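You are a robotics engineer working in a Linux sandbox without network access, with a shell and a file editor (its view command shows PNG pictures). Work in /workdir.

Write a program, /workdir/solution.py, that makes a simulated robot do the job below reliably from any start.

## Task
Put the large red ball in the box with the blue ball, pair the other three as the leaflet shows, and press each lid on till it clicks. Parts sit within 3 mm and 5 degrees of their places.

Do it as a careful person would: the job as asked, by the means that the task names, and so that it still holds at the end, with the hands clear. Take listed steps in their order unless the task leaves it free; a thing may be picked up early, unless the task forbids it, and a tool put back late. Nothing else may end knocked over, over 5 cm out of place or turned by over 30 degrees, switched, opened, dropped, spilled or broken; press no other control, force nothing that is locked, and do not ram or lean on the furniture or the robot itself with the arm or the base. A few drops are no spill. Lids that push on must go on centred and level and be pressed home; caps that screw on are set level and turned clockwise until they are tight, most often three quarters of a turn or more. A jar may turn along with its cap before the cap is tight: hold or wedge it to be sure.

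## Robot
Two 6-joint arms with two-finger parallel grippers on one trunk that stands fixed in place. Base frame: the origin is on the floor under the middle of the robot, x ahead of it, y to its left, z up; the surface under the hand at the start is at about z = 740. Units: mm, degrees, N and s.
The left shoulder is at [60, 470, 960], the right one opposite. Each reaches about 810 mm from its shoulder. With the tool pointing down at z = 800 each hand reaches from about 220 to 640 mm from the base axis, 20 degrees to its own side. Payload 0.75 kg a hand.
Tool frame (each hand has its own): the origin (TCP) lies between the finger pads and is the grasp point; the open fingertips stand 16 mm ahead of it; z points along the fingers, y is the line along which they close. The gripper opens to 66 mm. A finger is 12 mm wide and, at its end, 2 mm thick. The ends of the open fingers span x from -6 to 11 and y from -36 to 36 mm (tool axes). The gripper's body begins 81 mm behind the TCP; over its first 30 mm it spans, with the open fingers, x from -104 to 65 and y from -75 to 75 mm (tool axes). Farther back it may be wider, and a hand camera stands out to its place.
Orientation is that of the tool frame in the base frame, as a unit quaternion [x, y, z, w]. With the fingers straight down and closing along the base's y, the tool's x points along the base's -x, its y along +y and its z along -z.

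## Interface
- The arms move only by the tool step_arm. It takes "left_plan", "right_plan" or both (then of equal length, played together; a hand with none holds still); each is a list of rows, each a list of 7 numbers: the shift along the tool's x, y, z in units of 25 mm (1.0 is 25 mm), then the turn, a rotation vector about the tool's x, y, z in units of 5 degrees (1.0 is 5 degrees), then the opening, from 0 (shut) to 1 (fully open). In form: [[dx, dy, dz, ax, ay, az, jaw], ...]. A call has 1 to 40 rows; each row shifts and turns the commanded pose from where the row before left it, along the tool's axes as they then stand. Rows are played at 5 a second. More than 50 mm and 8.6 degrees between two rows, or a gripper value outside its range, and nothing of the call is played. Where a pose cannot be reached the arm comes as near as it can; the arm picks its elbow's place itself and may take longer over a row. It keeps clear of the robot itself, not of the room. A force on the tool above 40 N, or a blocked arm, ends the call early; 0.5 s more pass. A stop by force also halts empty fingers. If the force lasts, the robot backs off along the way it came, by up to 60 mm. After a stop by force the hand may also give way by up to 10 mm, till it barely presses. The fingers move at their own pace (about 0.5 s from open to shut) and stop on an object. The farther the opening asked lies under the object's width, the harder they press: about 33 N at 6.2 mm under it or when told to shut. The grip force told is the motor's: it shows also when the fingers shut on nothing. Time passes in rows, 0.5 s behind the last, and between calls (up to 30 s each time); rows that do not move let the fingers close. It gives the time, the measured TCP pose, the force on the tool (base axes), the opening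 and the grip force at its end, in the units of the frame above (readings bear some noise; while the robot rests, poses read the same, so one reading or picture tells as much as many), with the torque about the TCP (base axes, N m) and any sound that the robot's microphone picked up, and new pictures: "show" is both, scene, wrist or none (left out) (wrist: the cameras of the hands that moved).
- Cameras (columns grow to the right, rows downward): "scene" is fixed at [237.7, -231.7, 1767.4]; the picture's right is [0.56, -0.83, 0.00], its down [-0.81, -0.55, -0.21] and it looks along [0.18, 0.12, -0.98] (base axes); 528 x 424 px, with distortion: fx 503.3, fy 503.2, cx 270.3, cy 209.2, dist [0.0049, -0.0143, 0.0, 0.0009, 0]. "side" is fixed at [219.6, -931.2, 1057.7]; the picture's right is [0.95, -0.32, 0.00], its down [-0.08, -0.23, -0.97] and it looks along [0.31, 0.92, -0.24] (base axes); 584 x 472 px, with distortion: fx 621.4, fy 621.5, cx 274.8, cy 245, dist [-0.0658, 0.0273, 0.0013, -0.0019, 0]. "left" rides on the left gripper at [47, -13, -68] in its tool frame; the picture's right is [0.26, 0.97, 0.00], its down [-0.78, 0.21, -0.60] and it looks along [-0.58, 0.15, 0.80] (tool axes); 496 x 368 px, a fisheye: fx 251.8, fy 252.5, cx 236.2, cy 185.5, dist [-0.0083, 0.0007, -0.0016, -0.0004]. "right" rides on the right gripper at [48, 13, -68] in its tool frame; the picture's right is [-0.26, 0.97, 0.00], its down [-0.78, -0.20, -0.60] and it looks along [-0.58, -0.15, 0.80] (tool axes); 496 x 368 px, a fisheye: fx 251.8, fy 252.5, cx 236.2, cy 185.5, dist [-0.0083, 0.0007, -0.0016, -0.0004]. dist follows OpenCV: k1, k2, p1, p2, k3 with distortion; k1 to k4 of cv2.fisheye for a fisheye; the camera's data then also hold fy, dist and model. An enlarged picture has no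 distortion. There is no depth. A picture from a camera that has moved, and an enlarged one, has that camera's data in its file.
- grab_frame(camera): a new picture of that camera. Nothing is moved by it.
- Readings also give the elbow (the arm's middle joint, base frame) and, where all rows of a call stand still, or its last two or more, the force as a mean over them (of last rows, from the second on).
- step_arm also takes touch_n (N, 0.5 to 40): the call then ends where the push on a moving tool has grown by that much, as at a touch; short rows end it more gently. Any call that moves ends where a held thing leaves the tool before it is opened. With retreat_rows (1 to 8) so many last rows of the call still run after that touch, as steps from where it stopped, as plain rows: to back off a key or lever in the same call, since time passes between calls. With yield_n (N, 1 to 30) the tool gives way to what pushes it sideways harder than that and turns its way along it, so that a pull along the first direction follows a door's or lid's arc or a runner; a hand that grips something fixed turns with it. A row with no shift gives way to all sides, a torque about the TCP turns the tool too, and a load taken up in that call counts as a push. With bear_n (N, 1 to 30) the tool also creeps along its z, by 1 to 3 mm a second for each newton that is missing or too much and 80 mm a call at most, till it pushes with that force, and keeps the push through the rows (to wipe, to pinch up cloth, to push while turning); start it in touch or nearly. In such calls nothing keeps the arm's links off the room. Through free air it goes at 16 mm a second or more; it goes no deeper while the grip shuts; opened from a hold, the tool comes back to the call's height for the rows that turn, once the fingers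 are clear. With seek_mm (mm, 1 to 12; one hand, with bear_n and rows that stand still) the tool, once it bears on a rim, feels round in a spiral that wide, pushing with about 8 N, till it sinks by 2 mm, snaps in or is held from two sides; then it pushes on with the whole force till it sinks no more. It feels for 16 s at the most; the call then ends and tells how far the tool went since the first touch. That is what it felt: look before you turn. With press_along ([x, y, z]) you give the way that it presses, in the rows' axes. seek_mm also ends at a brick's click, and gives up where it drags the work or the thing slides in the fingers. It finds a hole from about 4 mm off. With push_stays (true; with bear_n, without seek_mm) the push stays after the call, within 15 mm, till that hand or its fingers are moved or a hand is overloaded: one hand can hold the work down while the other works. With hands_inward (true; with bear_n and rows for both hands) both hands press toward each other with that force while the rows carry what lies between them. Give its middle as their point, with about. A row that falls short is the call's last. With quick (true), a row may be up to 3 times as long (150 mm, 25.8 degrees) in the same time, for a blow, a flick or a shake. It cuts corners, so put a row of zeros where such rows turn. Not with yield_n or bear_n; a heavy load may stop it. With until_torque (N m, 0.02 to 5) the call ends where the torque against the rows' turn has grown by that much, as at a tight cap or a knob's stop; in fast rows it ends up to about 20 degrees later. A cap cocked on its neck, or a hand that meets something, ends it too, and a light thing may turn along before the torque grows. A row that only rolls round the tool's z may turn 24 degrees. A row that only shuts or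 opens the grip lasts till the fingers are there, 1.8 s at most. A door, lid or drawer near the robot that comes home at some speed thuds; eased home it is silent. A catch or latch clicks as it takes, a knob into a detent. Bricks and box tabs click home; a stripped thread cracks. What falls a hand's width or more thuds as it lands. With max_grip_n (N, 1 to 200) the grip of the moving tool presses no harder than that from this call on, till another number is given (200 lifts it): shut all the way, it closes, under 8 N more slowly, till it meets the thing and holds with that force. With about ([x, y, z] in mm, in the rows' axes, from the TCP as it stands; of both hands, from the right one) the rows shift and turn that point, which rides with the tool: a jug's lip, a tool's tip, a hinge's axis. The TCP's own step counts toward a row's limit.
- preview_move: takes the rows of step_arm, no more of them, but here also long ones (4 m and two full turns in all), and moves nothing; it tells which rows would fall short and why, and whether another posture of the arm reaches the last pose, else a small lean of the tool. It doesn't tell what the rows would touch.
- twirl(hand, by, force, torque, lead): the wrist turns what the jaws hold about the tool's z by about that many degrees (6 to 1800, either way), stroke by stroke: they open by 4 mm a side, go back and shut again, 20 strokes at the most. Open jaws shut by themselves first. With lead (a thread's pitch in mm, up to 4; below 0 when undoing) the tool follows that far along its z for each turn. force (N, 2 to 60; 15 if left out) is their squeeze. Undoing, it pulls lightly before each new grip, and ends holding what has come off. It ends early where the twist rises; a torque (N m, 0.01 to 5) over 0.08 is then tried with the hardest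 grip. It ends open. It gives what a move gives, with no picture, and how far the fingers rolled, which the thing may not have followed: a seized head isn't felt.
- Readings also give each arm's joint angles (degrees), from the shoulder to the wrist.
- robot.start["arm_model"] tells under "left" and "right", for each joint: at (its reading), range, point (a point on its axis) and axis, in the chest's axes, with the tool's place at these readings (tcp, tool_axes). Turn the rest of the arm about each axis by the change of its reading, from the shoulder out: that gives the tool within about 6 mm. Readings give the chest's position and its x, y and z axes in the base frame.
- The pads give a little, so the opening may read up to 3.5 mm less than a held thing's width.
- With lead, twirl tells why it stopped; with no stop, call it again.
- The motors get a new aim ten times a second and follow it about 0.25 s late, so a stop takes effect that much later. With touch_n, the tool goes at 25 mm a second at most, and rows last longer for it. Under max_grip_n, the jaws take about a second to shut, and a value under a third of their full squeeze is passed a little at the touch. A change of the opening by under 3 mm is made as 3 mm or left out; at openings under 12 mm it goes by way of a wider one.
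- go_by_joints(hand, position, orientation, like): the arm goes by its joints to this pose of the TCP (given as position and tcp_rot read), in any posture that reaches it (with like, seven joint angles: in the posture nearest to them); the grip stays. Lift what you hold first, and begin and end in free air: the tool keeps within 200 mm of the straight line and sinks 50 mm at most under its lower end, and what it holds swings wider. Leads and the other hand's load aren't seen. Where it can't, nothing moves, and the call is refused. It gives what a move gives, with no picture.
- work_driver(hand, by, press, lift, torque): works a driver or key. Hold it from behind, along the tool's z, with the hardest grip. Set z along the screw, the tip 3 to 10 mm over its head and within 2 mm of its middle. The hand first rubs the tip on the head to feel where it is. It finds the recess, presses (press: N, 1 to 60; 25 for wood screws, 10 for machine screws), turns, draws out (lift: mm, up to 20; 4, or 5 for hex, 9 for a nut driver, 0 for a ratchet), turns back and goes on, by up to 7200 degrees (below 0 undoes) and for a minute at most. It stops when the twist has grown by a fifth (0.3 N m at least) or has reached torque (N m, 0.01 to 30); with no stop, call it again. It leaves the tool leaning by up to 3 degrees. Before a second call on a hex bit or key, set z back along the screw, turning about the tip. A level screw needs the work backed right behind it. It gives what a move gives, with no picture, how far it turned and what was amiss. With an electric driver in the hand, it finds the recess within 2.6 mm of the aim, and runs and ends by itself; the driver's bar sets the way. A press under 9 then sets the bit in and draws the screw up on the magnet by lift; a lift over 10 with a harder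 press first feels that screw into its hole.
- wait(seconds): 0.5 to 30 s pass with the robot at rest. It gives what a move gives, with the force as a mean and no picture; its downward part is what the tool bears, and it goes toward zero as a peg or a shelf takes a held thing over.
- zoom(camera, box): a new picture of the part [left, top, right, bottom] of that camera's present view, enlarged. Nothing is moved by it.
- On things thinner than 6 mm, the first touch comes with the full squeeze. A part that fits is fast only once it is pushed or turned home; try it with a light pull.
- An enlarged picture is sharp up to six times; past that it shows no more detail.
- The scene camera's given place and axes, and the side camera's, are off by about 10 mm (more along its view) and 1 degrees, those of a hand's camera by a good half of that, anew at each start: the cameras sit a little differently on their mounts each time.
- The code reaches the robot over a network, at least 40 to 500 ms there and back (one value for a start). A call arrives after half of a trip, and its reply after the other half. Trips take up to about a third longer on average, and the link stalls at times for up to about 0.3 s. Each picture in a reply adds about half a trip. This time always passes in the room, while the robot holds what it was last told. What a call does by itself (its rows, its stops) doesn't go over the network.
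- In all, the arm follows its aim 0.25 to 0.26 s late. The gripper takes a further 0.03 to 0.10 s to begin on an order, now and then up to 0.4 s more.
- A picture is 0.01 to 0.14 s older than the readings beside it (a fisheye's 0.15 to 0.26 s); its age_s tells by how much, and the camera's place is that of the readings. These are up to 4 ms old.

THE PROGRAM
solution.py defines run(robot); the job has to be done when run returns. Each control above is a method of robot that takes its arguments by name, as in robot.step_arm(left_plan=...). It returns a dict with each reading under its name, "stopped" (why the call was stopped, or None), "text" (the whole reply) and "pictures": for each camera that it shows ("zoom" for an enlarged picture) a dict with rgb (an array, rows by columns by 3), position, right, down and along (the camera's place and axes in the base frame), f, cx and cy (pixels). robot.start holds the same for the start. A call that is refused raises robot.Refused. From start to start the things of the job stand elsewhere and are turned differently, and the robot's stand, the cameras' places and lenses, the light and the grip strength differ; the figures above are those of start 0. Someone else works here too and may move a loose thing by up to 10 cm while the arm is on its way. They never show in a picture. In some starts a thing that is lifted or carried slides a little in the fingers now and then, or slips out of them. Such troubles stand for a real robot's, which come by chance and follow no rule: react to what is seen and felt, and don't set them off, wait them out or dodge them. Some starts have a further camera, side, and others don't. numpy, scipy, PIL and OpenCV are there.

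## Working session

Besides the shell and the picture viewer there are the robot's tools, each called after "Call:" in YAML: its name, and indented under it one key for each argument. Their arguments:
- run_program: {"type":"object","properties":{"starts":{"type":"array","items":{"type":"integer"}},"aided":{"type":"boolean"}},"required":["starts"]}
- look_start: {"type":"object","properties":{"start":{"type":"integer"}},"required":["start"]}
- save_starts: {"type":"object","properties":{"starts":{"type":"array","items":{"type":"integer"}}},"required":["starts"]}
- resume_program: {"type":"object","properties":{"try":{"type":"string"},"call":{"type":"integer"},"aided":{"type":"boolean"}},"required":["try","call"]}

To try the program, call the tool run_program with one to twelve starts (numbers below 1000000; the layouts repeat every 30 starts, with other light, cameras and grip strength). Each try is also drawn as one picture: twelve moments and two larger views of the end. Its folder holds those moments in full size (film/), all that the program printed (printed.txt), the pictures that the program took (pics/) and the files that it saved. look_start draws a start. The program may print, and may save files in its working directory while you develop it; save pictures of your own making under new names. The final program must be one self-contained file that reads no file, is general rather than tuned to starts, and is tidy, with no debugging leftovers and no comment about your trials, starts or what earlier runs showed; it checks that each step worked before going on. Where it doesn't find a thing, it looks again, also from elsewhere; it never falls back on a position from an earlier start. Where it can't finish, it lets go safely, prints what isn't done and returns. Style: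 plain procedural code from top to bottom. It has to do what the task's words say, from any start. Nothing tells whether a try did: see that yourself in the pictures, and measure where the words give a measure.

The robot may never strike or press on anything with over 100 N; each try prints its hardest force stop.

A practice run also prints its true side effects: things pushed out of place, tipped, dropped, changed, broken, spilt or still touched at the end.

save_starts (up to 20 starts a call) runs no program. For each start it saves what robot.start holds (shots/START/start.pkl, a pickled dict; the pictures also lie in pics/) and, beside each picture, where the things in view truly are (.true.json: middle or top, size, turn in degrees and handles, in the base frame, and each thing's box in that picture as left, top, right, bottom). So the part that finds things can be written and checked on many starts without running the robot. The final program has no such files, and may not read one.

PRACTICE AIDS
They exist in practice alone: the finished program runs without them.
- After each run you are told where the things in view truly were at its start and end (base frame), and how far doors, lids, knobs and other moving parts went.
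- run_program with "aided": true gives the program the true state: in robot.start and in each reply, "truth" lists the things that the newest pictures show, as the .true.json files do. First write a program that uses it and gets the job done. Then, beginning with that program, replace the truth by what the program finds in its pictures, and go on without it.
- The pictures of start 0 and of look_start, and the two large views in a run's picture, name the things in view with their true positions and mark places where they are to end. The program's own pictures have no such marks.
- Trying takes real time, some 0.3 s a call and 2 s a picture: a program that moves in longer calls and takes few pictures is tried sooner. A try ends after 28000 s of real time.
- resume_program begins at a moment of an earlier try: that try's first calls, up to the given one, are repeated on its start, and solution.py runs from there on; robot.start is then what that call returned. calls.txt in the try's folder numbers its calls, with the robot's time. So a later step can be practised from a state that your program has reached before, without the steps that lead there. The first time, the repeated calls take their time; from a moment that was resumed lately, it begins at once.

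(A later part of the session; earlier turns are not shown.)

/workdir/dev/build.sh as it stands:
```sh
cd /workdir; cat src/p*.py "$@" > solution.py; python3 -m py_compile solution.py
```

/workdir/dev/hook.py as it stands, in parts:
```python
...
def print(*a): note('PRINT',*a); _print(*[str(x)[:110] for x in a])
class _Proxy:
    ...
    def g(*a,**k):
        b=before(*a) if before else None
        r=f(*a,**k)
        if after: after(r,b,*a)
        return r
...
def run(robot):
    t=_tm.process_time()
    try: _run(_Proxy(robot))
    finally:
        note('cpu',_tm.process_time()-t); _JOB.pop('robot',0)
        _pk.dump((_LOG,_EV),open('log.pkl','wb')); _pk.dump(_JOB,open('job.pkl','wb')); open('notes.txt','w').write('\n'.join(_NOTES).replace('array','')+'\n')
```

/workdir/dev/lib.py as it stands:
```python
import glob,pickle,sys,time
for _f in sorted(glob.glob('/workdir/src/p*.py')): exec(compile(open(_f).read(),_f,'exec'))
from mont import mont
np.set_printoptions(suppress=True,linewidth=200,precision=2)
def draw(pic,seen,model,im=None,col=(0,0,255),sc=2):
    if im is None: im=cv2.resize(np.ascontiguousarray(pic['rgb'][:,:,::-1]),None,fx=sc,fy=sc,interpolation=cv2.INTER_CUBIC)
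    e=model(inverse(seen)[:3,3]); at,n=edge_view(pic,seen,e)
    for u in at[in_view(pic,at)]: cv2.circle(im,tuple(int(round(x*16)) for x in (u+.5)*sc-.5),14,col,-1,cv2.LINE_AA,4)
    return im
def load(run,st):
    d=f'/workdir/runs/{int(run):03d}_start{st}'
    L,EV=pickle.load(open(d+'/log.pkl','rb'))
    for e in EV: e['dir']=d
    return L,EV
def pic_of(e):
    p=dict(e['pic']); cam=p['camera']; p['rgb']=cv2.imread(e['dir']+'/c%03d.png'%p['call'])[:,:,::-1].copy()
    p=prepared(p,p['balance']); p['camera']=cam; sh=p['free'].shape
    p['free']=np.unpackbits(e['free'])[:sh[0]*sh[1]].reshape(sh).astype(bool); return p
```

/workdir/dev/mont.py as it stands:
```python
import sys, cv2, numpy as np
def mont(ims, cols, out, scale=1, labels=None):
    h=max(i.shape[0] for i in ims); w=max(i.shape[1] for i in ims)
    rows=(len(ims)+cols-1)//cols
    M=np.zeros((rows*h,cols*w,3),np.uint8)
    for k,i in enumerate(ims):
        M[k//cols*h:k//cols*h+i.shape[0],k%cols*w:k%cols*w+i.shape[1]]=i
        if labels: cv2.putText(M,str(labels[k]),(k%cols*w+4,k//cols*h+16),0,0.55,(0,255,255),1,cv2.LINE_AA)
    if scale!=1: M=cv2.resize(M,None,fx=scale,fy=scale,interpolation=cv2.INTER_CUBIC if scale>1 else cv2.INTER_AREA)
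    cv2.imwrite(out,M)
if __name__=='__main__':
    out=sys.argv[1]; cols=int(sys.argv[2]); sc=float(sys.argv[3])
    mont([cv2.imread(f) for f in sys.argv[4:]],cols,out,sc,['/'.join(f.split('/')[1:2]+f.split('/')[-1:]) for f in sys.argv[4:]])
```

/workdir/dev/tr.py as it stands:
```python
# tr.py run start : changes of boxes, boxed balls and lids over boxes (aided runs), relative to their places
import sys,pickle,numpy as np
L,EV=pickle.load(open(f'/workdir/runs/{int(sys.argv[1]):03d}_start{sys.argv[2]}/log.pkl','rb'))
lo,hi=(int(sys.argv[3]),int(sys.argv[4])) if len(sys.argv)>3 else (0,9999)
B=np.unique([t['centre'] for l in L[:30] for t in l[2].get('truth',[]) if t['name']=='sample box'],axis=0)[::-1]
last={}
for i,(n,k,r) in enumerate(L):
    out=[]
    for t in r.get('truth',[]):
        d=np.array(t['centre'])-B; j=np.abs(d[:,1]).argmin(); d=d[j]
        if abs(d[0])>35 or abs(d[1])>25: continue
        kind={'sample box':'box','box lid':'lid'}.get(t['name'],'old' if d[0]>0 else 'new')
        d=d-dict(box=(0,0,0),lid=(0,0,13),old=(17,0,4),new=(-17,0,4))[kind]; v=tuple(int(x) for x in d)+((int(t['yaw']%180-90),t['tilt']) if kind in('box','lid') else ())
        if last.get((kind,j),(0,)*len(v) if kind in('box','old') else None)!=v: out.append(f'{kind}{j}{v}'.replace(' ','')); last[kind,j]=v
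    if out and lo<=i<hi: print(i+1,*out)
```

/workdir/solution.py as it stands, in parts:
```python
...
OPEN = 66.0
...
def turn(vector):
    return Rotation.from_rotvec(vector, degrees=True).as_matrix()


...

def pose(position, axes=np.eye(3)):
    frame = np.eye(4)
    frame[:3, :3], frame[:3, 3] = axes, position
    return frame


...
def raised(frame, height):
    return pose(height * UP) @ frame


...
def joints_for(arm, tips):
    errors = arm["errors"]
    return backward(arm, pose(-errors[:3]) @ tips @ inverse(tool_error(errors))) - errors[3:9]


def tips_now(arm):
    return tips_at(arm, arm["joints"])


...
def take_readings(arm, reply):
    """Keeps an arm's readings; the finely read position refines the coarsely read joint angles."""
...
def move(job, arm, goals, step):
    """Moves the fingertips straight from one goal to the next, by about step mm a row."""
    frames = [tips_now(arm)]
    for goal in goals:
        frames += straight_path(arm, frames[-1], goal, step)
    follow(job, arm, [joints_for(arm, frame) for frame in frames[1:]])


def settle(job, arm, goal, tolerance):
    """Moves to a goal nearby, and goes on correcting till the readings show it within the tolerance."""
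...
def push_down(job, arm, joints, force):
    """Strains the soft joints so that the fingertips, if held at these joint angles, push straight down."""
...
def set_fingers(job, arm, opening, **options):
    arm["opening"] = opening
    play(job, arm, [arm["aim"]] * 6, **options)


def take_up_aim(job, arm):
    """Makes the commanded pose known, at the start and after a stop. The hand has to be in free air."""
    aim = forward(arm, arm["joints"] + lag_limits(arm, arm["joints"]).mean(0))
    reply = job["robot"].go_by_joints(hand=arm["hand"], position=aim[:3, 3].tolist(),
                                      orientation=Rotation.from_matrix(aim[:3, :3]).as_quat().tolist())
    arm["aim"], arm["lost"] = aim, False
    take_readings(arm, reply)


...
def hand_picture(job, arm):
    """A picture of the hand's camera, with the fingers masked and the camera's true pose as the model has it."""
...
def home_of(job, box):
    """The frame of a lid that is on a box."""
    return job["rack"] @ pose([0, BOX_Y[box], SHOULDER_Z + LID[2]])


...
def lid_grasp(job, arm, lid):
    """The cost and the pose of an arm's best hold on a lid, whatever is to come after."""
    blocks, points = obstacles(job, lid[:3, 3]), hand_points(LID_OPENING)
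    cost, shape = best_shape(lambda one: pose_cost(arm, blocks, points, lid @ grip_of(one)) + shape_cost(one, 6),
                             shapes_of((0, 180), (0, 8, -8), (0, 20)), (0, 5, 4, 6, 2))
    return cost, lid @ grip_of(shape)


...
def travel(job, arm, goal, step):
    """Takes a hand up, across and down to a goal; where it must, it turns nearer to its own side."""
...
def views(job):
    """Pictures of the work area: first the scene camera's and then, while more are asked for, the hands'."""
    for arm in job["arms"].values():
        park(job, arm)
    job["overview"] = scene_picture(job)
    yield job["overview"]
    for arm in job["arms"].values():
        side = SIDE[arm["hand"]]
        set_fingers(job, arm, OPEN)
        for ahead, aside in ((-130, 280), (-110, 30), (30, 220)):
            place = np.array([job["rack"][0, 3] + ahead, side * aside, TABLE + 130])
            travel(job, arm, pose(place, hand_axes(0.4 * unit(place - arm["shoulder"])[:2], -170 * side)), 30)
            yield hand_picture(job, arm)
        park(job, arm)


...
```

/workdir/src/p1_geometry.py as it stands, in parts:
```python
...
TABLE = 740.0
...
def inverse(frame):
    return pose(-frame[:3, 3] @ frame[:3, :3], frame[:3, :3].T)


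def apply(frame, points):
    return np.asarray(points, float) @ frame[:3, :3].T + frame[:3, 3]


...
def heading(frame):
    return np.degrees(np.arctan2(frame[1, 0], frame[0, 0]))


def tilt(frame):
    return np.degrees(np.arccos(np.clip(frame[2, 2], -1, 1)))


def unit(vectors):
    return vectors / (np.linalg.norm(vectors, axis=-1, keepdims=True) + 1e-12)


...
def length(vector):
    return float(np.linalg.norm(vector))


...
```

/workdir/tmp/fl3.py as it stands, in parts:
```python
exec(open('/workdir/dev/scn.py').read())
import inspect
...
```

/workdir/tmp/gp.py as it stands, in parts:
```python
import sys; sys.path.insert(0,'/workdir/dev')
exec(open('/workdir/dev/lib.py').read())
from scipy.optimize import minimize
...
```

Call:
run_program:
  starts: [0,17,24,3]
  aided: true

```text
start 0: the program ran to its end; ended at 759 s after 311 calls; force stops 0; side effects: none; picture: runs/023_start0/film.png
truly, at the start (base frame, mm): sample box middle [485.0, 30.0, 759.0], turned -90.0 degrees; large ball middle [502.0, 30.0, 763.0], turned -90.0 degrees; sample box middle [485.0, -50.0, 759.0], turned -90.0 degrees; large ball middle [502.0, -50.0, 763.0], turned -90.0 degrees; sample box middle [485.0, -130.0, 759.0], turned -90.0 degrees; large ball middle [502.0, -130.0, 763.0], turned -90.0 degrees; sample box middle [485.0, -210.0, 759.0], turned -90.0 degrees; large ball middle [502.0, -210.0, 763.0], turned -90.0 degrees; large ball middle [326.0, -252.0, 751.0], turned 107.0 degrees; large ball middle [266.0, -34.0, 751.0], turned -162.0 degrees; large ball middle [393.0, -124.0, 751.0], turned -92.0 degrees; large ball middle [416.0, 63.0, 759.0], turned 115.0 degrees; box lid middle [492.0, 176.0, 749.0], turned -94.0 degrees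; box lid middle [320.0, -156.0, 749.0], turned -69.0 degrees; box lid middle [413.0, -344.0, 749.0], turned 77.0 degrees; box lid middle [529.0, -318.0, 749.0], turned 5.0 degrees
truly, at the end (base frame, mm): sample box middle [485.0, 31.0, 759.0], turned -90.0 degrees; large ball middle [501.0, 30.0, 763.0], turned -90.0 degrees; sample box middle [485.0, -50.0, 759.0], turned -90.0 degrees; large ball middle [501.0, -50.0, 763.0], turned -90.0 degrees; sample box middle [485.0, -130.0, 759.0], turned -90.0 degrees; large ball middle [502.0, -130.0, 763.0], turned -90.0 degrees; sample box middle [485.0, -210.0, 759.0], turned -90.0 degrees; large ball middle [502.0, -210.0, 763.0], turned -90.0 degrees; large ball middle [469.0, 30.0, 763.0], turned -46.0 degrees; large ball middle [468.0, -50.0, 763.0], turned -10.0 degrees; large ball middle [469.0, -129.0, 763.0], turned 58.0 degrees; large ball middle [469.0, -210.0, 763.0], turned -134.0 degrees; box lid middle [485.0, 31.0, 772.0], turned -90.0 degrees; box lid middle [485.0, -210.0, 772.0], turned -90.0 degrees; box lid middle [486.0, -130.0, 773.0], turned 90.0 degrees; box lid middle [485.0, -50.0, 772.0], turned -90.0 degrees
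Trying again: a lid does not sit on its box
Trying again: left hand: its camera does not find the rack

start 17: the program ran to its end; ended at 1980 s after 731 calls; force stops 0; side effects: none; picture: runs/023_start17/film.png
truly, at the start (base frame, mm): sample box middle [485.0, 80.0, 759.0], turned -90.0 degrees; large ball middle [502.0, 80.0, 763.0], turned -90.0 degrees; sample box middle [485.0, 0.0, 759.0], turned -90.0 degrees; large ball middle [502.0, 0.0, 763.0], turned -90.0 degrees; sample box middle [485.0, -80.0, 759.0], turned -90.0 degrees; large ball middle [502.0, -80.0, 763.0], turned -90.0 degrees; sample box middle [485.0, -160.0, 759.0], turned -90.0 degrees; large ball middle [502.0, -160.0, 763.0], turned -90.0 degrees; large ball middle [591.0, -185.0, 751.0], turned -156.0 degrees; large ball middle [373.0, 221.0, 751.0], turned 133.0 degrees; large ball middle [302.0, 260.0, 751.0], turned 177.0 degrees; large ball middle [565.0, 75.0, 751.0], turned -48.0 degrees; box lid middle [578.0, -30.0, 749.0], turned -159.0 degrees; box lid middle [332.0, -74.0, 749.0], turned 12.0 degrees; box lid middle [379.0, -252.0, 749.0], turned 3.0 degrees; box lid middle [610.0, -321.0, 749.0], turned -110.0 degrees
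truly, at the end (base frame, mm): sample box middle [485.0, 80.0, 759.0], turned -90.0 degrees; large ball middle [501.0, 80.0, 763.0], turned -90.0 degrees; sample box middle [485.0, 0.0, 759.0], turned -90.0 degrees; large ball middle [501.0, 1.0, 763.0], turned -89.0 degrees; sample box middle [485.0, -80.0, 759.0], turned -90.0 degrees; large ball middle [502.0, -80.0, 763.0], turned -90.0 degrees; sample box middle [485.0, -160.0, 759.0], turned -90.0 degrees; large ball middle [501.0, -160.0, 763.0], turned -90.0 degrees; large ball middle [469.0, 81.0, 763.0], turned 65.0 degrees; large ball middle [468.0, 0.0, 763.0], turned -81.0 degrees; large ball middle [469.0, -80.0, 763.0], turned -33.0 degrees; large ball middle [468.0, -160.0, 763.0], turned 168.0 degrees; box lid middle [485.0, 0.0, 773.0], turned -90.0 degrees; box lid middle [333.0, -79.0, 749.0], turned 13.0 degrees; box lid middle [485.0, -80.0, 772.0], turned -90.0 degrees; box lid middle [484.0, -161.0, 773.0], turned -90.0 degrees
Trying again: a lid does not go on its box
Trying again: left hand: its camera does not find the rack
Trying again: left hand: its camera does not find the rack
Trying again: left hand: its camera does not find the rack
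Trying again: left hand: its camera does not find the rack
Trying again: left hand: its camera does not find the rack
Trying again: left hand: its camera does not find the rack
Trying again: left hand: its camera does not find the rack
Trying again: left hand: its camera does not find the rack
Trying again: left hand: its camera does not find the rack
Trying again: left hand: its camera does not find the rack
Trying again: left hand: its camera does not find the rack
Trying again: left hand: its camera does not find the rack
Not done: no lid has clicked on the box with the orange ball.

start 24: the program ran to its end; ended at 1077 s after 384 calls; force stops 0; side effects: none; picture: runs/023_start24/film.png
truly, at the start (base frame, mm): sample box middle [535.0, 180.0, 759.0], turned -90.0 degrees; large ball middle [552.0, 180.0, 763.0], turned -90.0 degrees; sample box middle [535.0, 100.0, 759.0], turned -90.0 degrees; large ball middle [552.0, 100.0, 763.0], turned -90.0 degrees; sample box middle [535.0, 20.0, 759.0], turned -90.0 degrees; large ball middle [552.0, 20.0, 763.0], turned -90.0 degrees; sample box middle [535.0, -60.0, 759.0], turned -90.0 degrees; large ball middle [552.0, -60.0, 763.0], turned -90.0 degrees; large ball middle [439.0, 170.0, 751.0], turned 7.0 degrees; large ball middle [411.0, 330.0, 751.0], turned -80.0 degrees; large ball middle [490.0, 265.0, 751.0], turned 56.0 degrees; large ball middle [481.0, 381.0, 751.0], turned -79.0 degrees; box lid middle [403.0, 15.0, 749.0], turned -72.0 degrees; box lid middle [421.0, -102.0, 749.0], turned -5.0 degrees; box lid middle [715.0, -180.0, 749.0], turned 77.0 degrees; box lid middle [508.0, -198.0, 749.0], turned -93.0 degrees
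truly, at the end (base frame, mm): sample box middle [535.0, 180.0, 759.0], turned -90.0 degrees; large ball middle [552.0, 180.0, 763.0], turned -90.0 degrees; sample box middle [535.0, 100.0, 759.0], turned -90.0 degrees; large ball middle [551.0, 100.0, 763.0], turned -90.0 degrees; sample box middle [535.0, 20.0, 759.0], turned -90.0 degrees; large ball middle [551.0, 19.0, 763.0], turned -90.0 degrees; sample box middle [535.0, -60.0, 759.0], turned -90.0 degrees; large ball middle [551.0, -60.0, 763.0], turned -90.0 degrees; large ball middle [519.0, 180.0, 763.0], turned -142.0 degrees; large ball middle [519.0, 100.0, 763.0], turned 128.0 degrees; large ball middle [518.0, 19.0, 763.0], turned -150.0 degrees; large ball middle [518.0, -60.0, 763.0], turned 68.0 degrees; box lid middle [535.0, 180.0, 772.0], turned -90.0 degrees; box lid middle [535.0, 20.0, 773.0], turned -90.0 degrees; box lid middle [535.0, 100.0, 772.0], turned -90.0 degrees; box lid middle [535.0, -60.0, 772.0], turned -90.0 degrees
Trying again: a lid does not sit on its box
Trying again: right hand: it does not get to its place
Trying again: a lid is not where it was

start 3: the program ran to its end; ended at 705 s after 278 calls; force stops 0; side effects: none; picture: runs/023_start3/film.png
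truly, at the start (base frame, mm): sample box middle [485.0, 30.0, 759.0], turned -90.0 degrees; large ball middle [502.0, 30.0, 763.0], turned -90.0 degrees; sample box middle [485.0, -50.0, 759.0], turned -90.0 degrees; large ball middle [502.0, -50.0, 763.0], turned -90.0 degrees; sample box middle [485.0, -130.0, 759.0], turned -90.0 degrees; large ball middle [502.0, -130.0, 763.0], turned -90.0 degrees; sample box middle [485.0, -210.0, 759.0], turned -90.0 degrees; large ball middle [502.0, -210.0, 763.0], turned -90.0 degrees; large ball middle [505.0, -322.0, 751.0], turned 42.0 degrees; large ball middle [328.0, 181.0, 751.0], turned -160.0 degrees; large ball middle [345.0, -153.0, 751.0], turned -54.0 degrees; large ball middle [273.0, -32.0, 751.0], turned -112.0 degrees; box lid middle [357.0, -108.0, 749.0], turned -96.0 degrees; box lid middle [306.0, -214.0, 749.0], turned 121.0 degrees; box lid middle [457.0, -352.0, 749.0], turned -104.0 degrees; box lid middle [584.0, -138.0, 749.0], turned 5.0 degrees
truly, at the end (base frame, mm): sample box middle [485.0, 30.0, 759.0], turned -90.0 degrees; large ball middle [501.0, 30.0, 763.0], turned -90.0 degrees; sample box middle [485.0, -50.0, 759.0], turned -90.0 degrees; large ball middle [502.0, -50.0, 763.0], turned -90.0 degrees; sample box middle [485.0, -130.0, 759.0], turned -90.0 degrees; large ball middle [502.0, -130.0, 763.0], turned -90.0 degrees; sample box middle [485.0, -210.0, 759.0], turned -90.0 degrees; large ball middle [502.0, -210.0, 763.0], turned -90.0 degrees; large ball middle [469.0, 29.0, 763.0], turned -153.0 degrees; large ball middle [468.0, -50.0, 763.0], turned -7.0 degrees; large ball middle [468.0, -130.0, 763.0], turned 20.0 degrees; large ball middle [469.0, -209.0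, 763.0], turned -138.0 degrees; box lid middle [485.0, -50.0, 772.0], turned 90.0 degrees; box lid middle [485.0, -130.0, 773.0], turned 90.0 degrees; box lid middle [485.0, -210.0, 772.0], turned -90.0 degrees; box lid middle [485.0, 30.0, 773.0], turned -90.0 degrees
```

```bash
cd /workdir; for s in 0 24; do echo == $s; grep -n -E "PRINT|TEXT|PRESS|push|moved touch" runs/023_start$s/notes.txt | cut -d: -f2- | cut -c1-130; done; python3 - <<'E'
import pickle
L,EV=pickle.load(open('runs/023_start3/log.pkl','rb'))
last={}
for i,l in enumerate(L):
    if 'snap' in l[2]['text']: print(i+1,'snap')
    for t in l[2].get('truth',[]):
        if t['name']=='box lid' and 770<t['centre'][2]<776 and abs(t['centre'][0]-485)<4:
            k=round(t['centre'][1]/80+.4); v=(t['centre'],t['foot_top_z'],t['size'],t['tilt'])
            if last.get(k)!=v: print(i+1,v); last[k]=v
E
```

```text
== 0
[163] moved touch_down 771.00 [1.1 1. 7.5 0.2 -0.4 0. ] F [-4. -2.1 4.6]
[171] moved touch_down 771.00 [0.7 0.5 2.7 0.1 -0.2 -0. ] F [0.4 0.2 0.2]
[172] TEXT ['heard: snap']
[173] PRESS 2
[179] moved touch_down 781.00 [-0.5 0.6 1.6 -0. 0.1 0.1] F [-1.8 -1.8 3.7]
[180] push 8 [-2.1 -2. 13. ] [-0.4 0.7 1.3]
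[181] push 13 [-0.2 -1. 18.3] [-0.4 0.7 1.2]
[182] push 18 [-1.3 -0.6 21.4] [-0.5 0.5 1.1]
[203] moved touch_down 769.00 [1. 0.2 2.4 0. -0.3 -0.1] F [0.2 -0.2 3.7]
[205] PRESS 3
[209] moved touch_down 781.00 [0.1 -0.3 1.8 -0. -0. -0.1] F [-1.3 -0.8 0.7]
[210] push 8 [1.4 -0.2 12.7] [0.6 -0. 1.3]
[211] push 13 [-0.1 -0.2 17.7] [0.1 -0.5 0.7]
[212] TEXT ['heard: snap']
[212] push 18 [1.1 1.6 20.2] [-0.1 -0.4 -0.1]
[234] moved touch_down 770.00 [1.3 0.1 3.3 -0.1 -0.2 -0. ] F [-0.2 2.1 5.4]
[236] PRESS 1
[242] moved touch_down 782.00 [0. 0. 1.8 -0.1 -0.1 -0. ] F [-1.7 -2.3 1.2]
[243] push 8 [1.3 0.6 12.6] [-0.4 0.3 1.2]
[244] push 13 [1.2 1.8 17.2] [-0.6 0.1 0.8]
[245] TEXT ['heard: snap']
[245] push 18 [1.9 2.8 22.6] [-0.4 -0.5 0.1]
[267] moved touch_down 769.00 [0.5 -1. 3.1 -0.3 -0.3 -0. ] F [1.2 -0.6 -0.3]
[269] PRESS 0
[274] PRINT Trying again: a lid does not sit on its box
[290] PRINT Trying again: left hand: its camera does not find the rack
[294] moved touch_down 773.00 [0.5 -0.8 5.2 -0.1 -0.2 -0.1] F [0.3 -1.2 5.1]
[298] PRESS 0
[305] moved touch_down 782.00 [0.3 -0.4 2.2 -0.1 -0.2 -0. ] F [1.3 -0.8 -0.4]
[306] push 8 [1.4 -0.9 11.6] [0.5 -0.2 1.5]
[307] push 13 [1.9 -2.7 16.6] [0.6 -0.1 1.2]
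[308] TEXT ['heard: snap']
[308] push 18 [0.2 -0.5 20.6] [0.4 0.1 0.2]
== 24
[160] moved touch_down 750.00 [0.3 -0. 0.4 0.2 -0. -0.2] F [-0.5 0.7 1.4]
[183] moved touch_down 770.00 [-0.1 -0.1 3.2 -0. -0. -0.1] F [-0.4 0.1 -1. ]
[185] PRESS 0
[192] moved touch_down 781.00 [0.3 -0.5 1.1 -0.1 0. -0.1] F [-0.2 0.2 1.4]
[193] push 8 [0.1 0.4 13.3] [0.5 -0.7 0.7]
[194] push 13 [-0.9 1.9 16.7] [0.4 -0.6 0.6]
[195] TEXT ['heard: snap']
[195] push 18 [1.4 0.2 22.7] [0.2 -0.3 -0.2]
[221] moved touch_down 771.00 [0.8 -1.1 3. -0.2 -0.2 0.1] F [1. -0.7 3.8]
[223] PRESS 1
[229] moved touch_down 782.00 [0.2 0.1 1.7 -0.1 -0.2 -0. ] F [-1.4 0.8 1.1]
[230] push 8 [0.1 1.3 11.2] [-0.3 0.6 1.3]
[231] push 13 [0.7 0.5 18. ] [-0.4 0.5 1.1]
[232] TEXT ['heard: snap']
[232] push 18 [-0.5 0.3 20.1] [-0.3 0.5 -0. ]
[257] moved touch_down 770.00 [0.2 1.3 2.9 -0.1 -0. 0.1] F [-2.4 -1.4 3.2]
[259] PRESS 3
[262] PRINT Trying again: a lid does not sit on its box
[280] PRINT Trying again: right hand: it does not get to its place
[285] moved touch_down 751.00 [-1. 0.5 0.2 0.2 0.2 0.2] F [1. 0.5 -0.7]
[289] PRESS 3
[295] moved touch_down 782.00 [1.5 0.8 1.9 0.2 -0.3 0.1] F [4.6 3.8 1.6]
[296] push 8 [3.7 3. 12.3] [0.9 0.3 0.7]
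[297] push 13 [2.9 3.2 17.5] [0.5 0.1 0.3]
[298] TEXT ['heard: snap']
[298] push 18 [1.1 0. 19.7] [0.2 -0.1 -0.5]
[329] moved touch_down 773.00 [2.6 -1.4 9.5 -0.3 -0.8 -0. ] F [-0.8 1.2 3.7]
[333] PRINT Trying again: a lid is not where it was
[338] moved touch_down 752.00 [-0.2 -0.6 1.3 -0. 0.1 0.2] F [-1.5 1.2 0.7]
[367] moved touch_down 771.00 [0.6 0.7 3.1 0.3 -0.3 -0.4] F [-0.2 0.6 1.7]
[369] PRESS 2
[378] TEXT ['heard: snap']
[378] moved touch_down 783.00 [0.9 0.6 2. 0.2 -0.3 -0. ] F [1.3 2.4 0.9]
[379] push 8 [0.7 0.9 11. ] [-0. 0.4 1.4]
[380] push 13 [-0.3 -0.4 17.3] [-0.4 0.3 1.1]
[381] push 18 [5.8 6.3 21.5] [-0.6 0.2 0.6]
160 ([486.0, 31.0, 773.0], [763.0, 782.0], [48.0, 74.0, 19.0], 0)
168 snap
171 ([485.0, 30.0, 773.0], [763.0, 782.0], [48.0, 74.0, 19.0], 0)
192 ([486.0, -130.0, 773.0], [763.0, 783.0], [48.0, 74.0, 19.0], 1)
193 ([486.0, -130.0, 773.0], [763.0, 782.0], [48.0, 74.0, 19.0], 0)
198 snap
198 ([486.0, -129.0, 773.0], [763.0, 782.0], [48.0, 74.0, 19.0], 0)
203 ([485.0, -130.0, 773.0], [763.0, 782.0], [48.0, 74.0, 19.0], 0)
230 ([485.0, -209.0, 773.0], [763.0, 783.0], [48.0, 74.0, 19.0], 1)
231 ([486.0, -209.0, 773.0], [763.0, 782.0], [48.0, 74.0, 19.0], 0)
239 ([486.0, -209.0, 772.0], [763.0, 782.0], [48.0, 74.0, 19.0], 0)
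240 snap
240 ([486.0, -209.0, 771.0], [762.0, 781.0], [48.0, 74.0, 19.0], 0)
242 ([485.0, -210.0, 772.0], [762.0, 781.0], [48.0, 74.0, 19.0], 0)
264 ([486.0, -49.0, 773.0], [763.0, 783.0], [48.0, 74.0, 19.0], 0)
265 ([486.0, -49.0, 773.0], [763.0, 782.0], [48.0, 74.0, 19.0], 0)
272 ([486.0, -50.0, 773.0], [763.0, 782.0], [48.0, 74.0, 19.0], 0)
273 ([485.0, -50.0, 773.0], [763.0, 782.0], [48.0, 74.0, 19.0], 0)
274 ([485.0, -50.0, 772.0], [763.0, 782.0], [48.0, 74.0, 19.0], 0)
275 snap
275 ([485.0, -50.0, 771.0], [762.0, 781.0], [48.0, 74.0, 19.0], 0)
276 ([486.0, -50.0, 772.0], [762.0, 781.0], [48.0, 74.0, 19.0], 0)
277 ([485.0, -50.0, 772.0], [762.0, 781.0], [48.0, 74.0, 19.0], 0)
```

```bash
cd /workdir && n=$(grep -n "does not go on" runs/023_start17/notes.txt | head -1 | cut -d: -f1); sed -n "$((n-48)),$((n+22))p" runs/023_start17/notes.txt | cut -c1-130
```

```text
[193] lid 0.81 [585. -40. 748.] [-1.4 -3.8 -0.7 -0. 0.6 0. ]
[196] lid 0.63 [584. -39. 749.] [-1.5 -0.1 0.4 -0.2 -0.1 -0.1]
[200] settle 4 [-0.5 0.3 0.6 0.2 0.2 -0.1]
[202] grip 47.00 33.20
[203] lid 0.74 [582. -38. 769.] [-0.3 -0.6 -1. 0.1 -0.8 -0.7]
[203] PUT_LID left 1 [470. -13. 777.] [6. 0.] q [-60. 65. 53. 44. 50. -87.]
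[207] sight True 0.62 709 [0.2 -0.5 0.3 0. -0.2 0.1]
[207] lid 0.72 [492. -11. 789.] [-0.2 0.1 -0.3 -0. 0.3 0.1]
[209] settle 2 [0.1 0.5 -0.5 0.1 0.2 -0.1]
[210] sight True 0.61 694 [0.1 0.3 -0.1 -0. -0. 0.1]
[210] lid 0.76 [491. -12. 783.] [-0.5 -0.2 0.2 0.2 0.3 0.6]
[211] moved touch_down 776.00 [3.1 -3.7 10.3 -0.4 -1. -0.6] F [-1.5 1.5 7.5]
[212] moved put_lid 790.00 [-1.1 1.5 -2.6 0.3 0.3 -0.1] F [-0.7 1.5 -1. ]
[213] sight True 0.59 689 [-0.2 0.7 -0.1 -0.2 0.1 -0.1]
[213] lid 0.82 [491. -10. 781.] [0.4 0.3 -0.1 -0.1 -0.2 -0.2]
[218] settle 5 [0. 0.7 -0.2 0.2 0. -0. ]
[219] sight True 0.58 696 [-0.1 0.5 0.1 -0.1 0. -0. ]
[219] lid 0.79 [492. -11. 783.] [0.1 -0.1 -0.1 -0.3 0.1 -0.3]
[220] moved touch_down 776.00 [-0.2 -1.8 8.1 0. -0.3 -0.4] F [-4.6 5.1 5.9]
[221] moved put_lid 790.00 [-0.9 -1.5 -1.5 -0.1 0.1 -0.3] F [1.5 -3.8 -1.5]
[222] sight True 0.65 705 [-0.1 0.4 0.1 -0. 0. 0. ]
[222] lid 0.78 [490. -14. 783.] [-0.2 -0. -0.1 0.5 -0.2 0.3]
[225] settle 3 [0.1 0.2 -0.4 -0.1 0. 0.1]
[226] sight True 0.63 697 [0.1 0.3 -0. -0. -0. -0. ]
[226] lid 0.82 [492. -12. 783.] [0. -0.2 0.1 -0.4 0.3 -0. ]
[227] moved touch_down 776.00 [0.4 -2.5 9.2 -0.4 -0.7 -0.1] F [-4.7 2.5 7.2]
[228] moved put_lid 790.00 [-0. -1. 1.7 -0.1 -0.1 -0.3] F [0.5 -0.9 0.2]
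[229] sight True 0.59 710 [-0.1 0.1 0.1 -0.1 -0.1 0. ]
[229] lid 0.73 [491. -13. 786.] [0.1 0.2 -0.2 0. -0. -0.2]
[231] settle 2 [0.1 -0.4 0.5 -0.1 0.1 0. ]
[232] sight True 0.59 702 [-0.1 0.3 -0. 0. -0. -0. ]
[232] lid 0.81 [491. -13. 784.] [-0.2 -0. 0.1 -0.2 -0. -0.1]
[233] moved touch_down 776.00 [1.9 -4.3 9.6 -0.7 -0.8 -0.6] F [0.2 -0.1 4.6]
[234] moved put_lid 790.00 [0.1 0.5 -0.1 -0.1 -0.1 0. ] F [0.7 -0.3 -0.9]
[235] sight True 0.65 693 [0. -0.2 -0.1 0.1 -0.2 0.1]
[235] lid 0.77 [492. -12. 784.] [0.1 0.1 -0. 0.4 -0. -0. ]
[236] moved touch_down 776.00 [2.7 -4. 9.5 -0.5 -0.9 -0.4] F [-0.1 -0.3 4.5]
[237] moved put_lid 790.00 [1.3 1.1 0.2 0. -0.1 -0. ] F [0.8 0.1 -1. ]
[238] sight True 0.64 683 [0.1 -0.5 -0.1 0.1 -0.2 0.1]
[238] lid 0.72 [493. -12. 784.] [0.2 0. -0.2 -0.3 0.1 -0. ]
[240] settle 2 [0.4 -0.4 0.3 -0.2 -0. 0.1]
[241] sight True 0.65 702 [-0.2 -0. -0.1 0.2 -0.1 0. ]
[241] lid 0.70 [492. -13. 784.] [0.2 0.1 -0.1 0.1 -0. -0.1]
[242] moved touch_down 776.00 [1.2 -2.8 9.2 -0.3 -0.7 -0.4] F [-1. -0.5 2.9]
[243] moved put_lid 790.00 [-0.4 0.2 0.3 0.1 0. 0.1] F [0.2 0.3 -0.7]
[244] sight True 0.64 708 [-0.2 -0.4 -0.3 0.1 -0. 0. ]
[244] lid 0.74 [490. -13. 785.] [-0.6 -0.1 0.2 0.1 0.3 0.5]
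[254] settle 10 [-0.2 0.2 0.8 0.1 0.2 0.3]
[254] PRINT Trying again: a lid does not go on its box
[254] SET_DOWN left [575. -18. 754.] [2. -6.] q [-38. 76. 34. -32. 38. 51.]
[258] settle 1 [0.1 -0.7 -0.1 -0.3 -0.2 -0.1]
[259] moved touch_down 754.00 [-0.2 -0. 2. -0.1 -0. 0.1] F [-0.3 0.9 0.7]
[263] lid 0.92 [341. -88. 749.] [0.2 -1. -0.1 0. 0. 0.9]
[263] lid 0.76 [391. -268. 749.] [-0.5 0.5 -0.2 0. 0. 3.5]
[263] lid 0.72 [627. -333. 749.] [3.5 -0.2 -0. -0. 0. -1.1]
[263] lid 0.52 [588. -39. 749.] [-1.2 0.5 -0.2 0. -0. -3.7]
[263] LIDS [341. -88. 749. -77.] [391. -268. 749. -86.] [627. -333. 749. -19.] [588. -39. 749. -70.]
[263] PICK_LID left [579. -14. 753.] [2. -6.] q [-37. 77. 34. -34. 38. 54.]
[267] lid 0.83 [583. -37. 750.] [-2.8 -4. 0.6 -0.4 0.2 0.8]
[270] lid 0.76 [583. -37. 749.] [-0.5 -0.2 -0.5 0.3 -0.2 0.2]
[272] settle 2 [1.7 0.1 0.7 0. -0. 0.1]
[274] grip 47.20 33.10
[275] lid 0.70 [583. -36. 771.] [-0.1 -0.9 -0.8 0.3 0.1 -1.2]
[275] PUT_LID left 1 [465. -13. 775.] [6. 0.] q [-61. 65. 54. 45. 50. -90.]
[279] sight True 0.63 732 [0.1 -0.2 -0. 0.1 -0.1 0.1]
[279] lid 0.66 [491. -12. 789.] [-0.3 0.1 -0.4 -0. 0.4 0.7]
[284] settle 5 [0.2 0. 0.3 -0.1 -0. 0.1]
[285] sight True 0.63 707 [0. -0. -0. 0. 0. -0.]
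[285] lid 0.72 [492. -12. 784.] [0.1 0.2 -0.1 0.2 -0.3 -0.4]
[286] moved touch_down 775.00 [2.2 -2.5 9.5 -0.2 -1. -0.5] F [-1.4 2.7 6.5]
[287] moved put_lid 789.00 [-0.3 -0.4 0.3 -0.1 -0.1 0. ] F [0.8 -1.3 -0.3]
```

```bash
cd /workdir && grep -E "TEXT|PRESS|push|moved touch" runs/023_start3/notes.txt | cut -c1-130;  grep -E "TEXT|PRESS|push" runs/023_start17/notes.txt | cut -c1-130; python3 dev/tr.py 23 0 158 186; python3 dev/tr.py 23 24 360 386; sed -n 170,183p runs/023_start0/calls.txt | cut -c1-100
```

```text
[160] moved touch_down 770.00 [0. 0.5 2.6 -0. -0.2 -0.1] F [-2.5 -2.3 4.6]
[162] PRESS 0
[168] TEXT ['heard: snap']
[168] moved touch_down 783.00 [1.4 1. 2.2 0.1 -0.3 0. ] F [1.4 0. 2.3]
[169] push 8 [1.1 1.6 12.8] [1.6 0.7 2.1]
[170] push 13 [2.7 2.7 16. ] [1.5 0.6 2.1]
[171] push 18 [1.6 2.6 21.5] [1.4 0.2 2. ]
[192] moved touch_down 770.00 [0.5 0.6 2.9 0.4 -0. 0. ] F [-1.8 -0.6 2.2]
[194] PRESS 2
[198] TEXT ['heard: snap']
[198] moved touch_down 781.00 [0.6 0.3 1.9 0.1 -0.2 0.1] F [0.7 -1.3 4.2]
[199] push 8 [-1.5 -1.9 13.2] [0.7 0.1 1.9]
[200] push 13 [0.5 0.9 19.7] [0.7 0. 1.8]
[201] push 18 [1.2 0.2 23.4] [0.7 -0.1 1.8]
[224] moved touch_down 770.00 [1. 0.9 7.8 0.3 -0.5 0. ] F [-4.6 -3. 5.6]
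[230] moved touch_down 770.00 [0.5 1.1 2.6 0.2 -0.1 -0.1] F [0.1 -0.2 4.8]
[232] PRESS 3
[238] moved touch_down 781.00 [-0.8 -0.6 1.8 -0.1 0.2 -0.1] F [-0.8 -0.9 4.3]
[239] push 8 [-0.6 -1.2 16.5] [-0.7 -0.7 1.6]
[240] TEXT ['heard: snap']
[240] push 13 [-0.8 -1.4 21.1] [-1.2 -1.1 0.5]
[241] push 18 [-1.5 -1.1 23.4] [-1.1 -1. 0.6]
[264] moved touch_down 771.00 [0.8 0.3 3.2 0. -0.3 0.2] F [-1.8 -2.4 1.7]
[266] PRESS 1
[272] moved touch_down 782.00 [0.5 0.4 2.2 0. -0.2 0.2] F [-0.2 -0.8 -0.1]
[273] push 8 [1.8 1.3 12.9] [0.6 0.1 1.8]
[274] push 13 [2. 2.1 16.4] [0.6 -0.1 1.8]
[275] TEXT ['heard: snap']
[275] push 18 [0.9 0.5 22. ] [0.4 0.2 0.5]
[302] TEXT ['heard: snap']
[303] PRESS 1
[309] push 8 [0.5 -0.5 13.4] [0.8 -0.1 0.7]
[310] push 13 [3.2 -2.3 16.8] [0.5 0. 0.5]
[311] push 18 [3.5 -4.7 20.9] [0.3 0.2 0.3]
[340] PRESS 3
[346] TEXT ['heard: snap']
[346] push 8 [2.1 0.5 13.7] [0.4 0.6 1.6]
[347] push 13 [1. 1.6 16.3] [0.2 0.3 1.5]
[348] push 18 [3.1 2.4 20.8] [-0.1 0.1 1.4]
[385] PRESS 2
[394] push 8 [-0.2 0.4 12.5] [0.6 0.9 1.4]
[395] push 13 [0.1 1.1 16.7] [0.3 0.6 1.1]
[396] TEXT ['heard: snap']
[396] push 18 [1. 1.7 19.7] [-0.3 -0.3 0.1]
159 lid2(-1,-1,9,0,0)
160 lid2(1,1,10,0,0)
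161 lid2(0,-1,11,0,0)
163 old2(0,0,0) lid2(1,1,6,0,0)
164 box2(0,1,0,0,0) old2(0,1,0) new2(0,1,0) lid2(1,1,14,0,0)
166 lid2(-2,-1,9,0,1)
167 lid2(4,1,13,0,0)
168 lid2(-1,-1,11,0,1)
169 lid2(0,-1,11,0,0)
171 box2(1,0,0,0,0) new2(1,1,0) lid2(1,0,1,0,0)
172 box2(0,0,0,0,0)
179 box2(1,0,0,0,0)
180 box2(0,0,0,0,0)
182 new2(0,1,0)
184 old2(0,0,0) new2(1,1,0)
361 lid2(0,0,12,1,2)
363 lid2(1,0,12,1,4)
365 lid2(1,-1,10,1,2)
366 lid2(0,-1,10,1,2)
367 old2(0,0,0) new2(1,0,0) lid2(1,0,1,1,3)
368 lid2(1,0,1,0,0)
378 box2(1,1,0,0,0) new2(1,1,0) lid2(1,1,1,0,0)
379 box2(0,0,0,0,0) old2(-1,0,0) new2(1,0,0) lid2(0,0,1,0,0)
380 new2(0,0,0)
381 box2(-1,-1,0,0,0) old2(-1,-1,0) new2(0,-1,0)
382 box2(0,0,0,0,0) old2(-1,0,0) new2(0,0,0)
383 old2(-1,-1,0) new2(0,-1,0)
170 395.9 s grab_frame
171 400.4 s step_arm
172 402.2 s step_arm
173 405.6 s step_arm
174 407.7 s step_arm
175 409.7 s step_arm
176 409.8 s grab_frame
177 412.2 s step_arm
178 415.0 s step_arm
179 417.6 s step_arm
180 419.6 s step_arm
181 421.6 s step_arm
182 423.6 s step_arm
183 425.6 s step_arm
```

```bash
cd /workdir && cat > dev/mkres.py <<'E'
# mkres.py run start call body.py : builds a solution.py that resumes with the job's state
import sys,base64,os; sys.path.insert(0,'/workdir/dev')
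exec(open('/workdir/dev/lib.py').read())
run_,st,call=map(int,sys.argv[1:4]); L,_=load(run_,st); job=pickle.load(open(f'runs/{run_:03d}_start{st}/job.pkl','rb')); job.pop('overview',0)
for n,k,r in L[:call]:
    if n=='go_by_joints': job['arms'][k['hand']]['aim']=pose(k['position'],Rotation.from_quat(k['orientation']).as_matrix())
    for h,a in job['arms'].items():
        for row in k.get(h+'_plan',[]): a['aim']=a['aim']@pose(np.array(row[:3])*25,turn(np.array(row[3:6])*5)); a['opening']=row[6]*OPEN
np.set_printoptions(precision=8,threshold=10**6)
open('tmp/res.py','w').write('\n\nfrom numpy import array\ndef run(robot):\n    job=('+repr(job)+')\n    job["robot"]=robot\n    for arm in job["arms"].values(): take_readings(arm,robot.start)\n'+''.join('    '+l for l in open(sys.argv[4])))
os.system('sh dev/build.sh tmp/res.py dev/hook.py')
E
cat > tmp/body.py <<'E'
arm=min(job['arms'].values(),key=lambda a:a['tcp'][2,3]); top=raised(tips_now(arm),-1); q=joints_for(arm,top)
for f in (23,27,31): push_down(job,arm,q,f)
push_down(job,arm,arm['joints'],0); move(job,arm,[raised(top,25)],4)
job['covered']=set(); job['lids']=[]
lid=home_of(job,0); set_fingers(job,arm,60); c,g=lid_grasp(job,arm,lid); travel(job,arm,raised(g,3),20); settle(job,arm,raised(g,3),1)
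set_fingers(job,arm,0); move(job,arm,[raised(g,22)],2); hand_picture(job,arm); robot.wait(seconds=2)
E
python3 dev/mkres.py 23 3 171 tmp/body.py
```

```text
(no output)
```

Call:
resume_program:
  try: "023_start3"
  call: 171
  aided: true

```text
start 3: the program ran to its end; ended at 470 s after 14 calls; force stops 0; side effects: pair lid4 is still touched; picture: runs/024_start3/film.png
truly, at the start (base frame, mm): sample box middle [485.0, 30.0, 759.0], turned -90.0 degrees; large ball middle [502.0, 30.0, 763.0], turned -90.0 degrees; sample box middle [485.0, -50.0, 759.0], turned -90.0 degrees; large ball middle [502.0, -50.0, 763.0], turned -90.0 degrees; sample box middle [485.0, -130.0, 759.0], turned -90.0 degrees; large ball middle [502.0, -130.0, 763.0], turned -90.0 degrees; sample box middle [485.0, -210.0, 759.0], turned -90.0 degrees; large ball middle [502.0, -210.0, 763.0], turned -90.0 degrees; large ball middle [505.0, -322.0, 751.0], turned 42.0 degrees; large ball middle [328.0, 181.0, 751.0], turned -160.0 degrees; large ball middle [345.0, -153.0, 751.0], turned -54.0 degrees; large ball middle [273.0, -32.0, 751.0], turned -112.0 degrees; box lid middle [357.0, -108.0, 749.0], turned -96.0 degrees; box lid middle [306.0, -214.0, 749.0], turned 121.0 degrees; box lid middle [457.0, -352.0, 749.0], turned -104.0 degrees; box lid middle [584.0, -138.0, 749.0], turned 5.0 degrees
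truly, at the end (base frame, mm): sample box middle [485.0, 29.0, 776.0], turned -90.0 degrees; large ball middle [501.0, 28.0, 780.0], turned -90.0 degrees; sample box middle [485.0, -50.0, 759.0], turned -90.0 degrees; large ball middle [501.0, -50.0, 763.0], turned -90.0 degrees; sample box middle [485.0, -130.0, 759.0], turned -90.0 degrees; large ball middle [501.0, -130.0, 763.0], turned -90.0 degrees; sample box middle [485.0, -210.0, 759.0], turned -90.0 degrees; large ball middle [502.0, -210.0, 763.0], turned -90.0 degrees; large ball middle [469.0, 28.0, 780.0], turned -153.0 degrees; large ball middle [468.0, -50.0, 763.0], turned -7.0 degrees; large ball middle [468.0, -130.0, 763.0], turned 20.0 degrees; large ball middle [469.0, -210.0, 763.0], turned -138.0 degrees; box lid middle [357.0, -108.0, 749.0], turned -96.0 degrees; box lid middle [306.0, -214.0, 749.0], turned 121.0 degrees; box lid middle [457.0, -352.0, 749.0], turned -104.0 degrees; box lid middle [485.0, 29.0, 790.0], turned -90.0 degrees
```

```bash
cd /workdir && cat runs/024_start3/notes.txt; python3 dev/tr.py 23 17 203 246; grep -E "sight|PUT_LID" runs/023_start17/notes.txt | tail -32 | head -12 | cut -c1-120
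```

```text
[1] push 23 [1.3 2.4 26.4] [-0.1 -0.4 0.8]
[2] push 27 [0.4 1.1 29.1] [-0.6 -1. 1. ]
[3] push 31 [4.4 5.3 33.6] [-0.6 -1.1 1. ]
[10] settle 1 [-0.2 0.6 1.1 0.1 -0. -0.1]
[12] moved run 793.00 [-0.8 -1.3 -3.1 -0.2 0.3 -0.2] F [-1.9 -3. -0.9]
[14] cpu 0.18
205 lid1(0,2,34,1,1)
206 lid1(1,2,16,1,1)
207 lid1(1,1,17,0,0)
208 lid1(1,0,10,0,0)
209 lid1(2,1,10,0,0)
211 old1(0,0,0) new1(1,-1,0) lid1(5,-3,8,-1,1)
212 lid1(1,2,9,0,0)
214 lid1(2,-1,10,-1,0)
215 lid1(2,-2,12,0,1)
216 lid1(1,1,10,0,0)
217 lid1(2,-1,13,0,0)
218 lid1(1,1,11,0,0)
220 box1(1,-1,0,0,0) lid1(1,-1,6,0,0)
221 box1(0,0,0,0,0) lid1(0,-1,10,0,0)
223 lid1(2,-2,12,0,0)
224 lid1(2,-1,11,0,0)
225 lid1(2,1,11,0,0)
227 box1(1,-1,0,0,0) lid1(2,-2,7,0,1)
228 box1(1,0,0,0,0) lid1(1,-1,14,0,0)
230 lid1(1,1,13,0,0)
231 lid1(1,0,11,0,0)
233 box1(0,0,0,0,0) lid1(4,-4,8,0,1)
234 old1(-1,1,0) new1(0,0,0) lid1(2,1,12,0,0)
236 old1(-1,0,0) new1(1,0,0) lid1(4,-4,8,0,1)
237 old1(-1,2,0) new1(0,1,0) lid1(3,1,12,0,0)
239 lid1(2,0,11,0,0)
240 lid1(1,0,11,0,0)
242 old1(-1,1,0) new1(1,0,0) lid1(2,-3,8,0,0)
243 old1(-1,2,0) new1(0,1,0) lid1(0,0,12,0,0)
245 lid1(2,-1,12,0,0)
246 lid1(0,0,9,0,0)
[382] sight True 0.49 441 [-0.4 0.2 -0.4 0. -0.3 -0. ]
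[411] PUT_LID left 0 [491. 68. 771.] [2. 0.] q [-46. 62. 51. 9. 58. -51.]
[415] sight True 0.48 256 [0.8 -0.7 0.5 -0. 0.1 -0. ]
[419] sight True 0.47 234 [0.4 -0.5 0.6 0.1 0. 0.1]
[422] sight False 0.38 235 [0. 0. 0. 0. 0. 0.]
[445] PUT_LID left 0 [490. 68. 771.] [2. 0.] q [-46. 62. 52. 10. 57. -51.]
[449] sight True 0.50 263 [1.1 -1.8 0.5 -0.1 -0. -0. ]
[454] sight False 0.38 237 [0. 0. 0. -0. 0. -0.]
[474] PUT_LID left 0 [491. 68. 772.] [2. 0.] q [-46. 62. 52. 10. 57. -51.]
[478] sight False 0.38 244 [0. 0. -0. 0. 0. -0.]
[503] PUT_LID left 0 [490. 68. 772.] [2. 0.] q [-46. 62. 52. 9. 57. -51.]
[507] sight True 0.48 265 [-0. -0.6 0.1 0.2 0.1 0. ]
```

```bash
cd /workdir && cat > dev/bias.py <<'E'
# bias.py run starts... : seen minus true place of lids over the rack, by hold
import sys; sys.path.insert(0,'/workdir/dev')
exec(open('/workdir/dev/lib.py').read())
for st in sys.argv[2:]:
    L,EV=load(sys.argv[1],st); job=pickle.load(open(EV[0]['dir']+'/job.pkl','rb'))
    bx=[t['centre'] for l in L[:30] for t in l[2].get('truth',[]) if t['name']=='sample box']; c=np.unique(bx,axis=0).mean(0); M=job['rack']@pose([-c[0],-c[1],-TABLE])
    G={}
    for e in EV:
        if e['kind']!='fit' or e['by']!='fit_lid' or e['pic']['name']=='scene' or e['spread'][1]!=1: continue
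        cam=e['pic']['camera']; g=cam@e['fit']['seen']; loc=inverse(job['rack'])@g
        if abs(loc[0,3])>8 or abs(loc[1,3])>130: continue
        ts=[t for t in L[e['pic']['call']-1][2]['truth'] if t['name']=='box lid']
        t=min(ts,key=lambda t:length(apply(M,t['centre'])-g[:3,3])); d=g[:3,3]-apply(M,t['centre']); s=unit(g[:3,3]-cam[:3,3])
        G.setdefault((e['pic']['name'],int(round(1.5-loc[1,3]/80)),tuple((s*3).round())),[]).append(np.r_[s,d,(heading(loc)-t['yaw']+180)%180-90,tilt(g),t['tilt'],e['n']])
    for k,v in G.items():
        v=np.array(v); print(st,k[:2],len(v),int(v[0,-1]),'sight',v[:,:3].mean(0).round(1),'bias',v[:,3:7].mean(0).round(1),'sd',v[:,3:7].std(0).round(1),'tilt',v[:,7:9].mean(0).round(1))
E
python3 dev/bias.py 23 0 17 24 3; python3 dev/show.py 23 17 2 1.4 210 422 507 382
```

```text
0 ('right', 2) 4 158 sight [ 0.5 -0.1 -0.9] bias [-0.   0.4  0.1 -0.1] sd [0.4 0.5 0.3 0.1] tilt [0.5 0. ]
0 ('right', 3) 2 200 sight [ 0.5 -0.1 -0.9] bias [-0.1  0.3  0.4 -0. ] sd [0.2 0.1 0.2 0. ] tilt [0.6 0.5]
0 ('right', 1) 2 231 sight [-0.3  0.1 -1. ] bias [ 0.3 -0.   0.8  0.2] sd [0.5 0.1 0.1 0. ] tilt [1.3 0.5]
0 ('left', 0) 2 263 sight [-0.3 -0.1 -1. ] bias [ 0.1  0.1 -0.3  0. ] sd [0.4 0.6 0.1 0. ] tilt [1.  0.5]
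0 ('left', 0) 2 285 sight [ 0.7  0.1 -0.7] bias [-0.9  0.2  0.5 -0.1] sd [0.  0.1 0.1 0.3] tilt [0.4 0.5]
17 ('left', 1) 19 207 sight [ 0.9  0.2 -0.3] bias [-1.5 -0.2  0.4  0. ] sd [0.5 0.3 0.3 0.3] tilt [0.4 0.1]
17 ('right', 3) 2 331 sight [ 0.5 -0.1 -0.9] bias [ 1.   0.1  0.7 -0.1] sd [0.4 0.1 0.1 0.1] tilt [1.2 1.5]
17 ('right', 2) 4 369 sight [-0.4  0.1 -0.9] bias [-0.6 -0.1 -0.4 -0.2] sd [0.3 0.3 0.5 0.1] tilt [1.3 1. ]
17 ('left', 0) 7 415 sight [ 0.6  0.2 -0.7] bias [-0.6 -0.5  0.9  0. ] sd [0.3 0.6 0.3 0.3] tilt [0.4 0.3]
24 ('left', 0) 2 179 sight [-0.4 -0.1 -0.9] bias [ 0.1 -0.4  0.   0.1] sd [0.1 0.1 0.4 0.1] tilt [0.6 0. ]
24 ('left', 1) 2 216 sight [-0.3 -0.1 -1. ] bias [ 0.4 -0.4  0.2 -0. ] sd [0.1 0.  0.  0.2] tilt [0.6 1. ]
24 ('right', 3) 3 251 sight [ 0.8 -0.2 -0.6] bias [-0.9  0.   0.4  0. ] sd [0.4 0.2 0.1 0.2] tilt [0.4 0.3]
24 ('left', 2) 5 318 sight [ 1.   0.1 -0.3] bias [-0.9  1.5 -1.5  3.1] sd [0.4 1.1 1.  2. ] tilt [1.5 1.8]
24 ('right', 2) 1 359 sight [ 0.3  0.2 -0.9] bias [ 0.3  0.5  0.2 -1. ] sd [0. 0. 0. 0.] tilt [1.9 1. ]
24 ('right', 2) 3 362 sight [ 0.2  0.2 -1. ] bias [-0.3  0.6 -0.4 -0.9] sd [0.3 0.2 0.7 0.3] tilt [1.7 2.7]
3 ('right', 0) 2 155 sight [ 0.9 -0.1 -0.4] bias [-0.9 -0.   0.6 -0.5] sd [0.1 0.3 0.1 0.2] tilt [0.8 0. ]
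3 ('right', 2) 2 189 sight [ 0.4 -0.2 -0.9] bias [-0.1  0.6 -0.  -0.1] sd [0.3 0.2 0.1 0.1] tilt [0.8 0.5]
3 ('right', 3) 4 219 sight [ 0.4 -0.2 -0.9] bias [ 0.   0.   0.3 -0.1] sd [0.4 0.3 0.3 0.1] tilt [0.8 0.5]
3 ('right', 1) 2 260 sight [-0.2  0.2 -1. ] bias [-0.6 -0.3  0.3 -0.2] sd [0.1 0.1 0.1 0.2] tilt [1. 1.]
```

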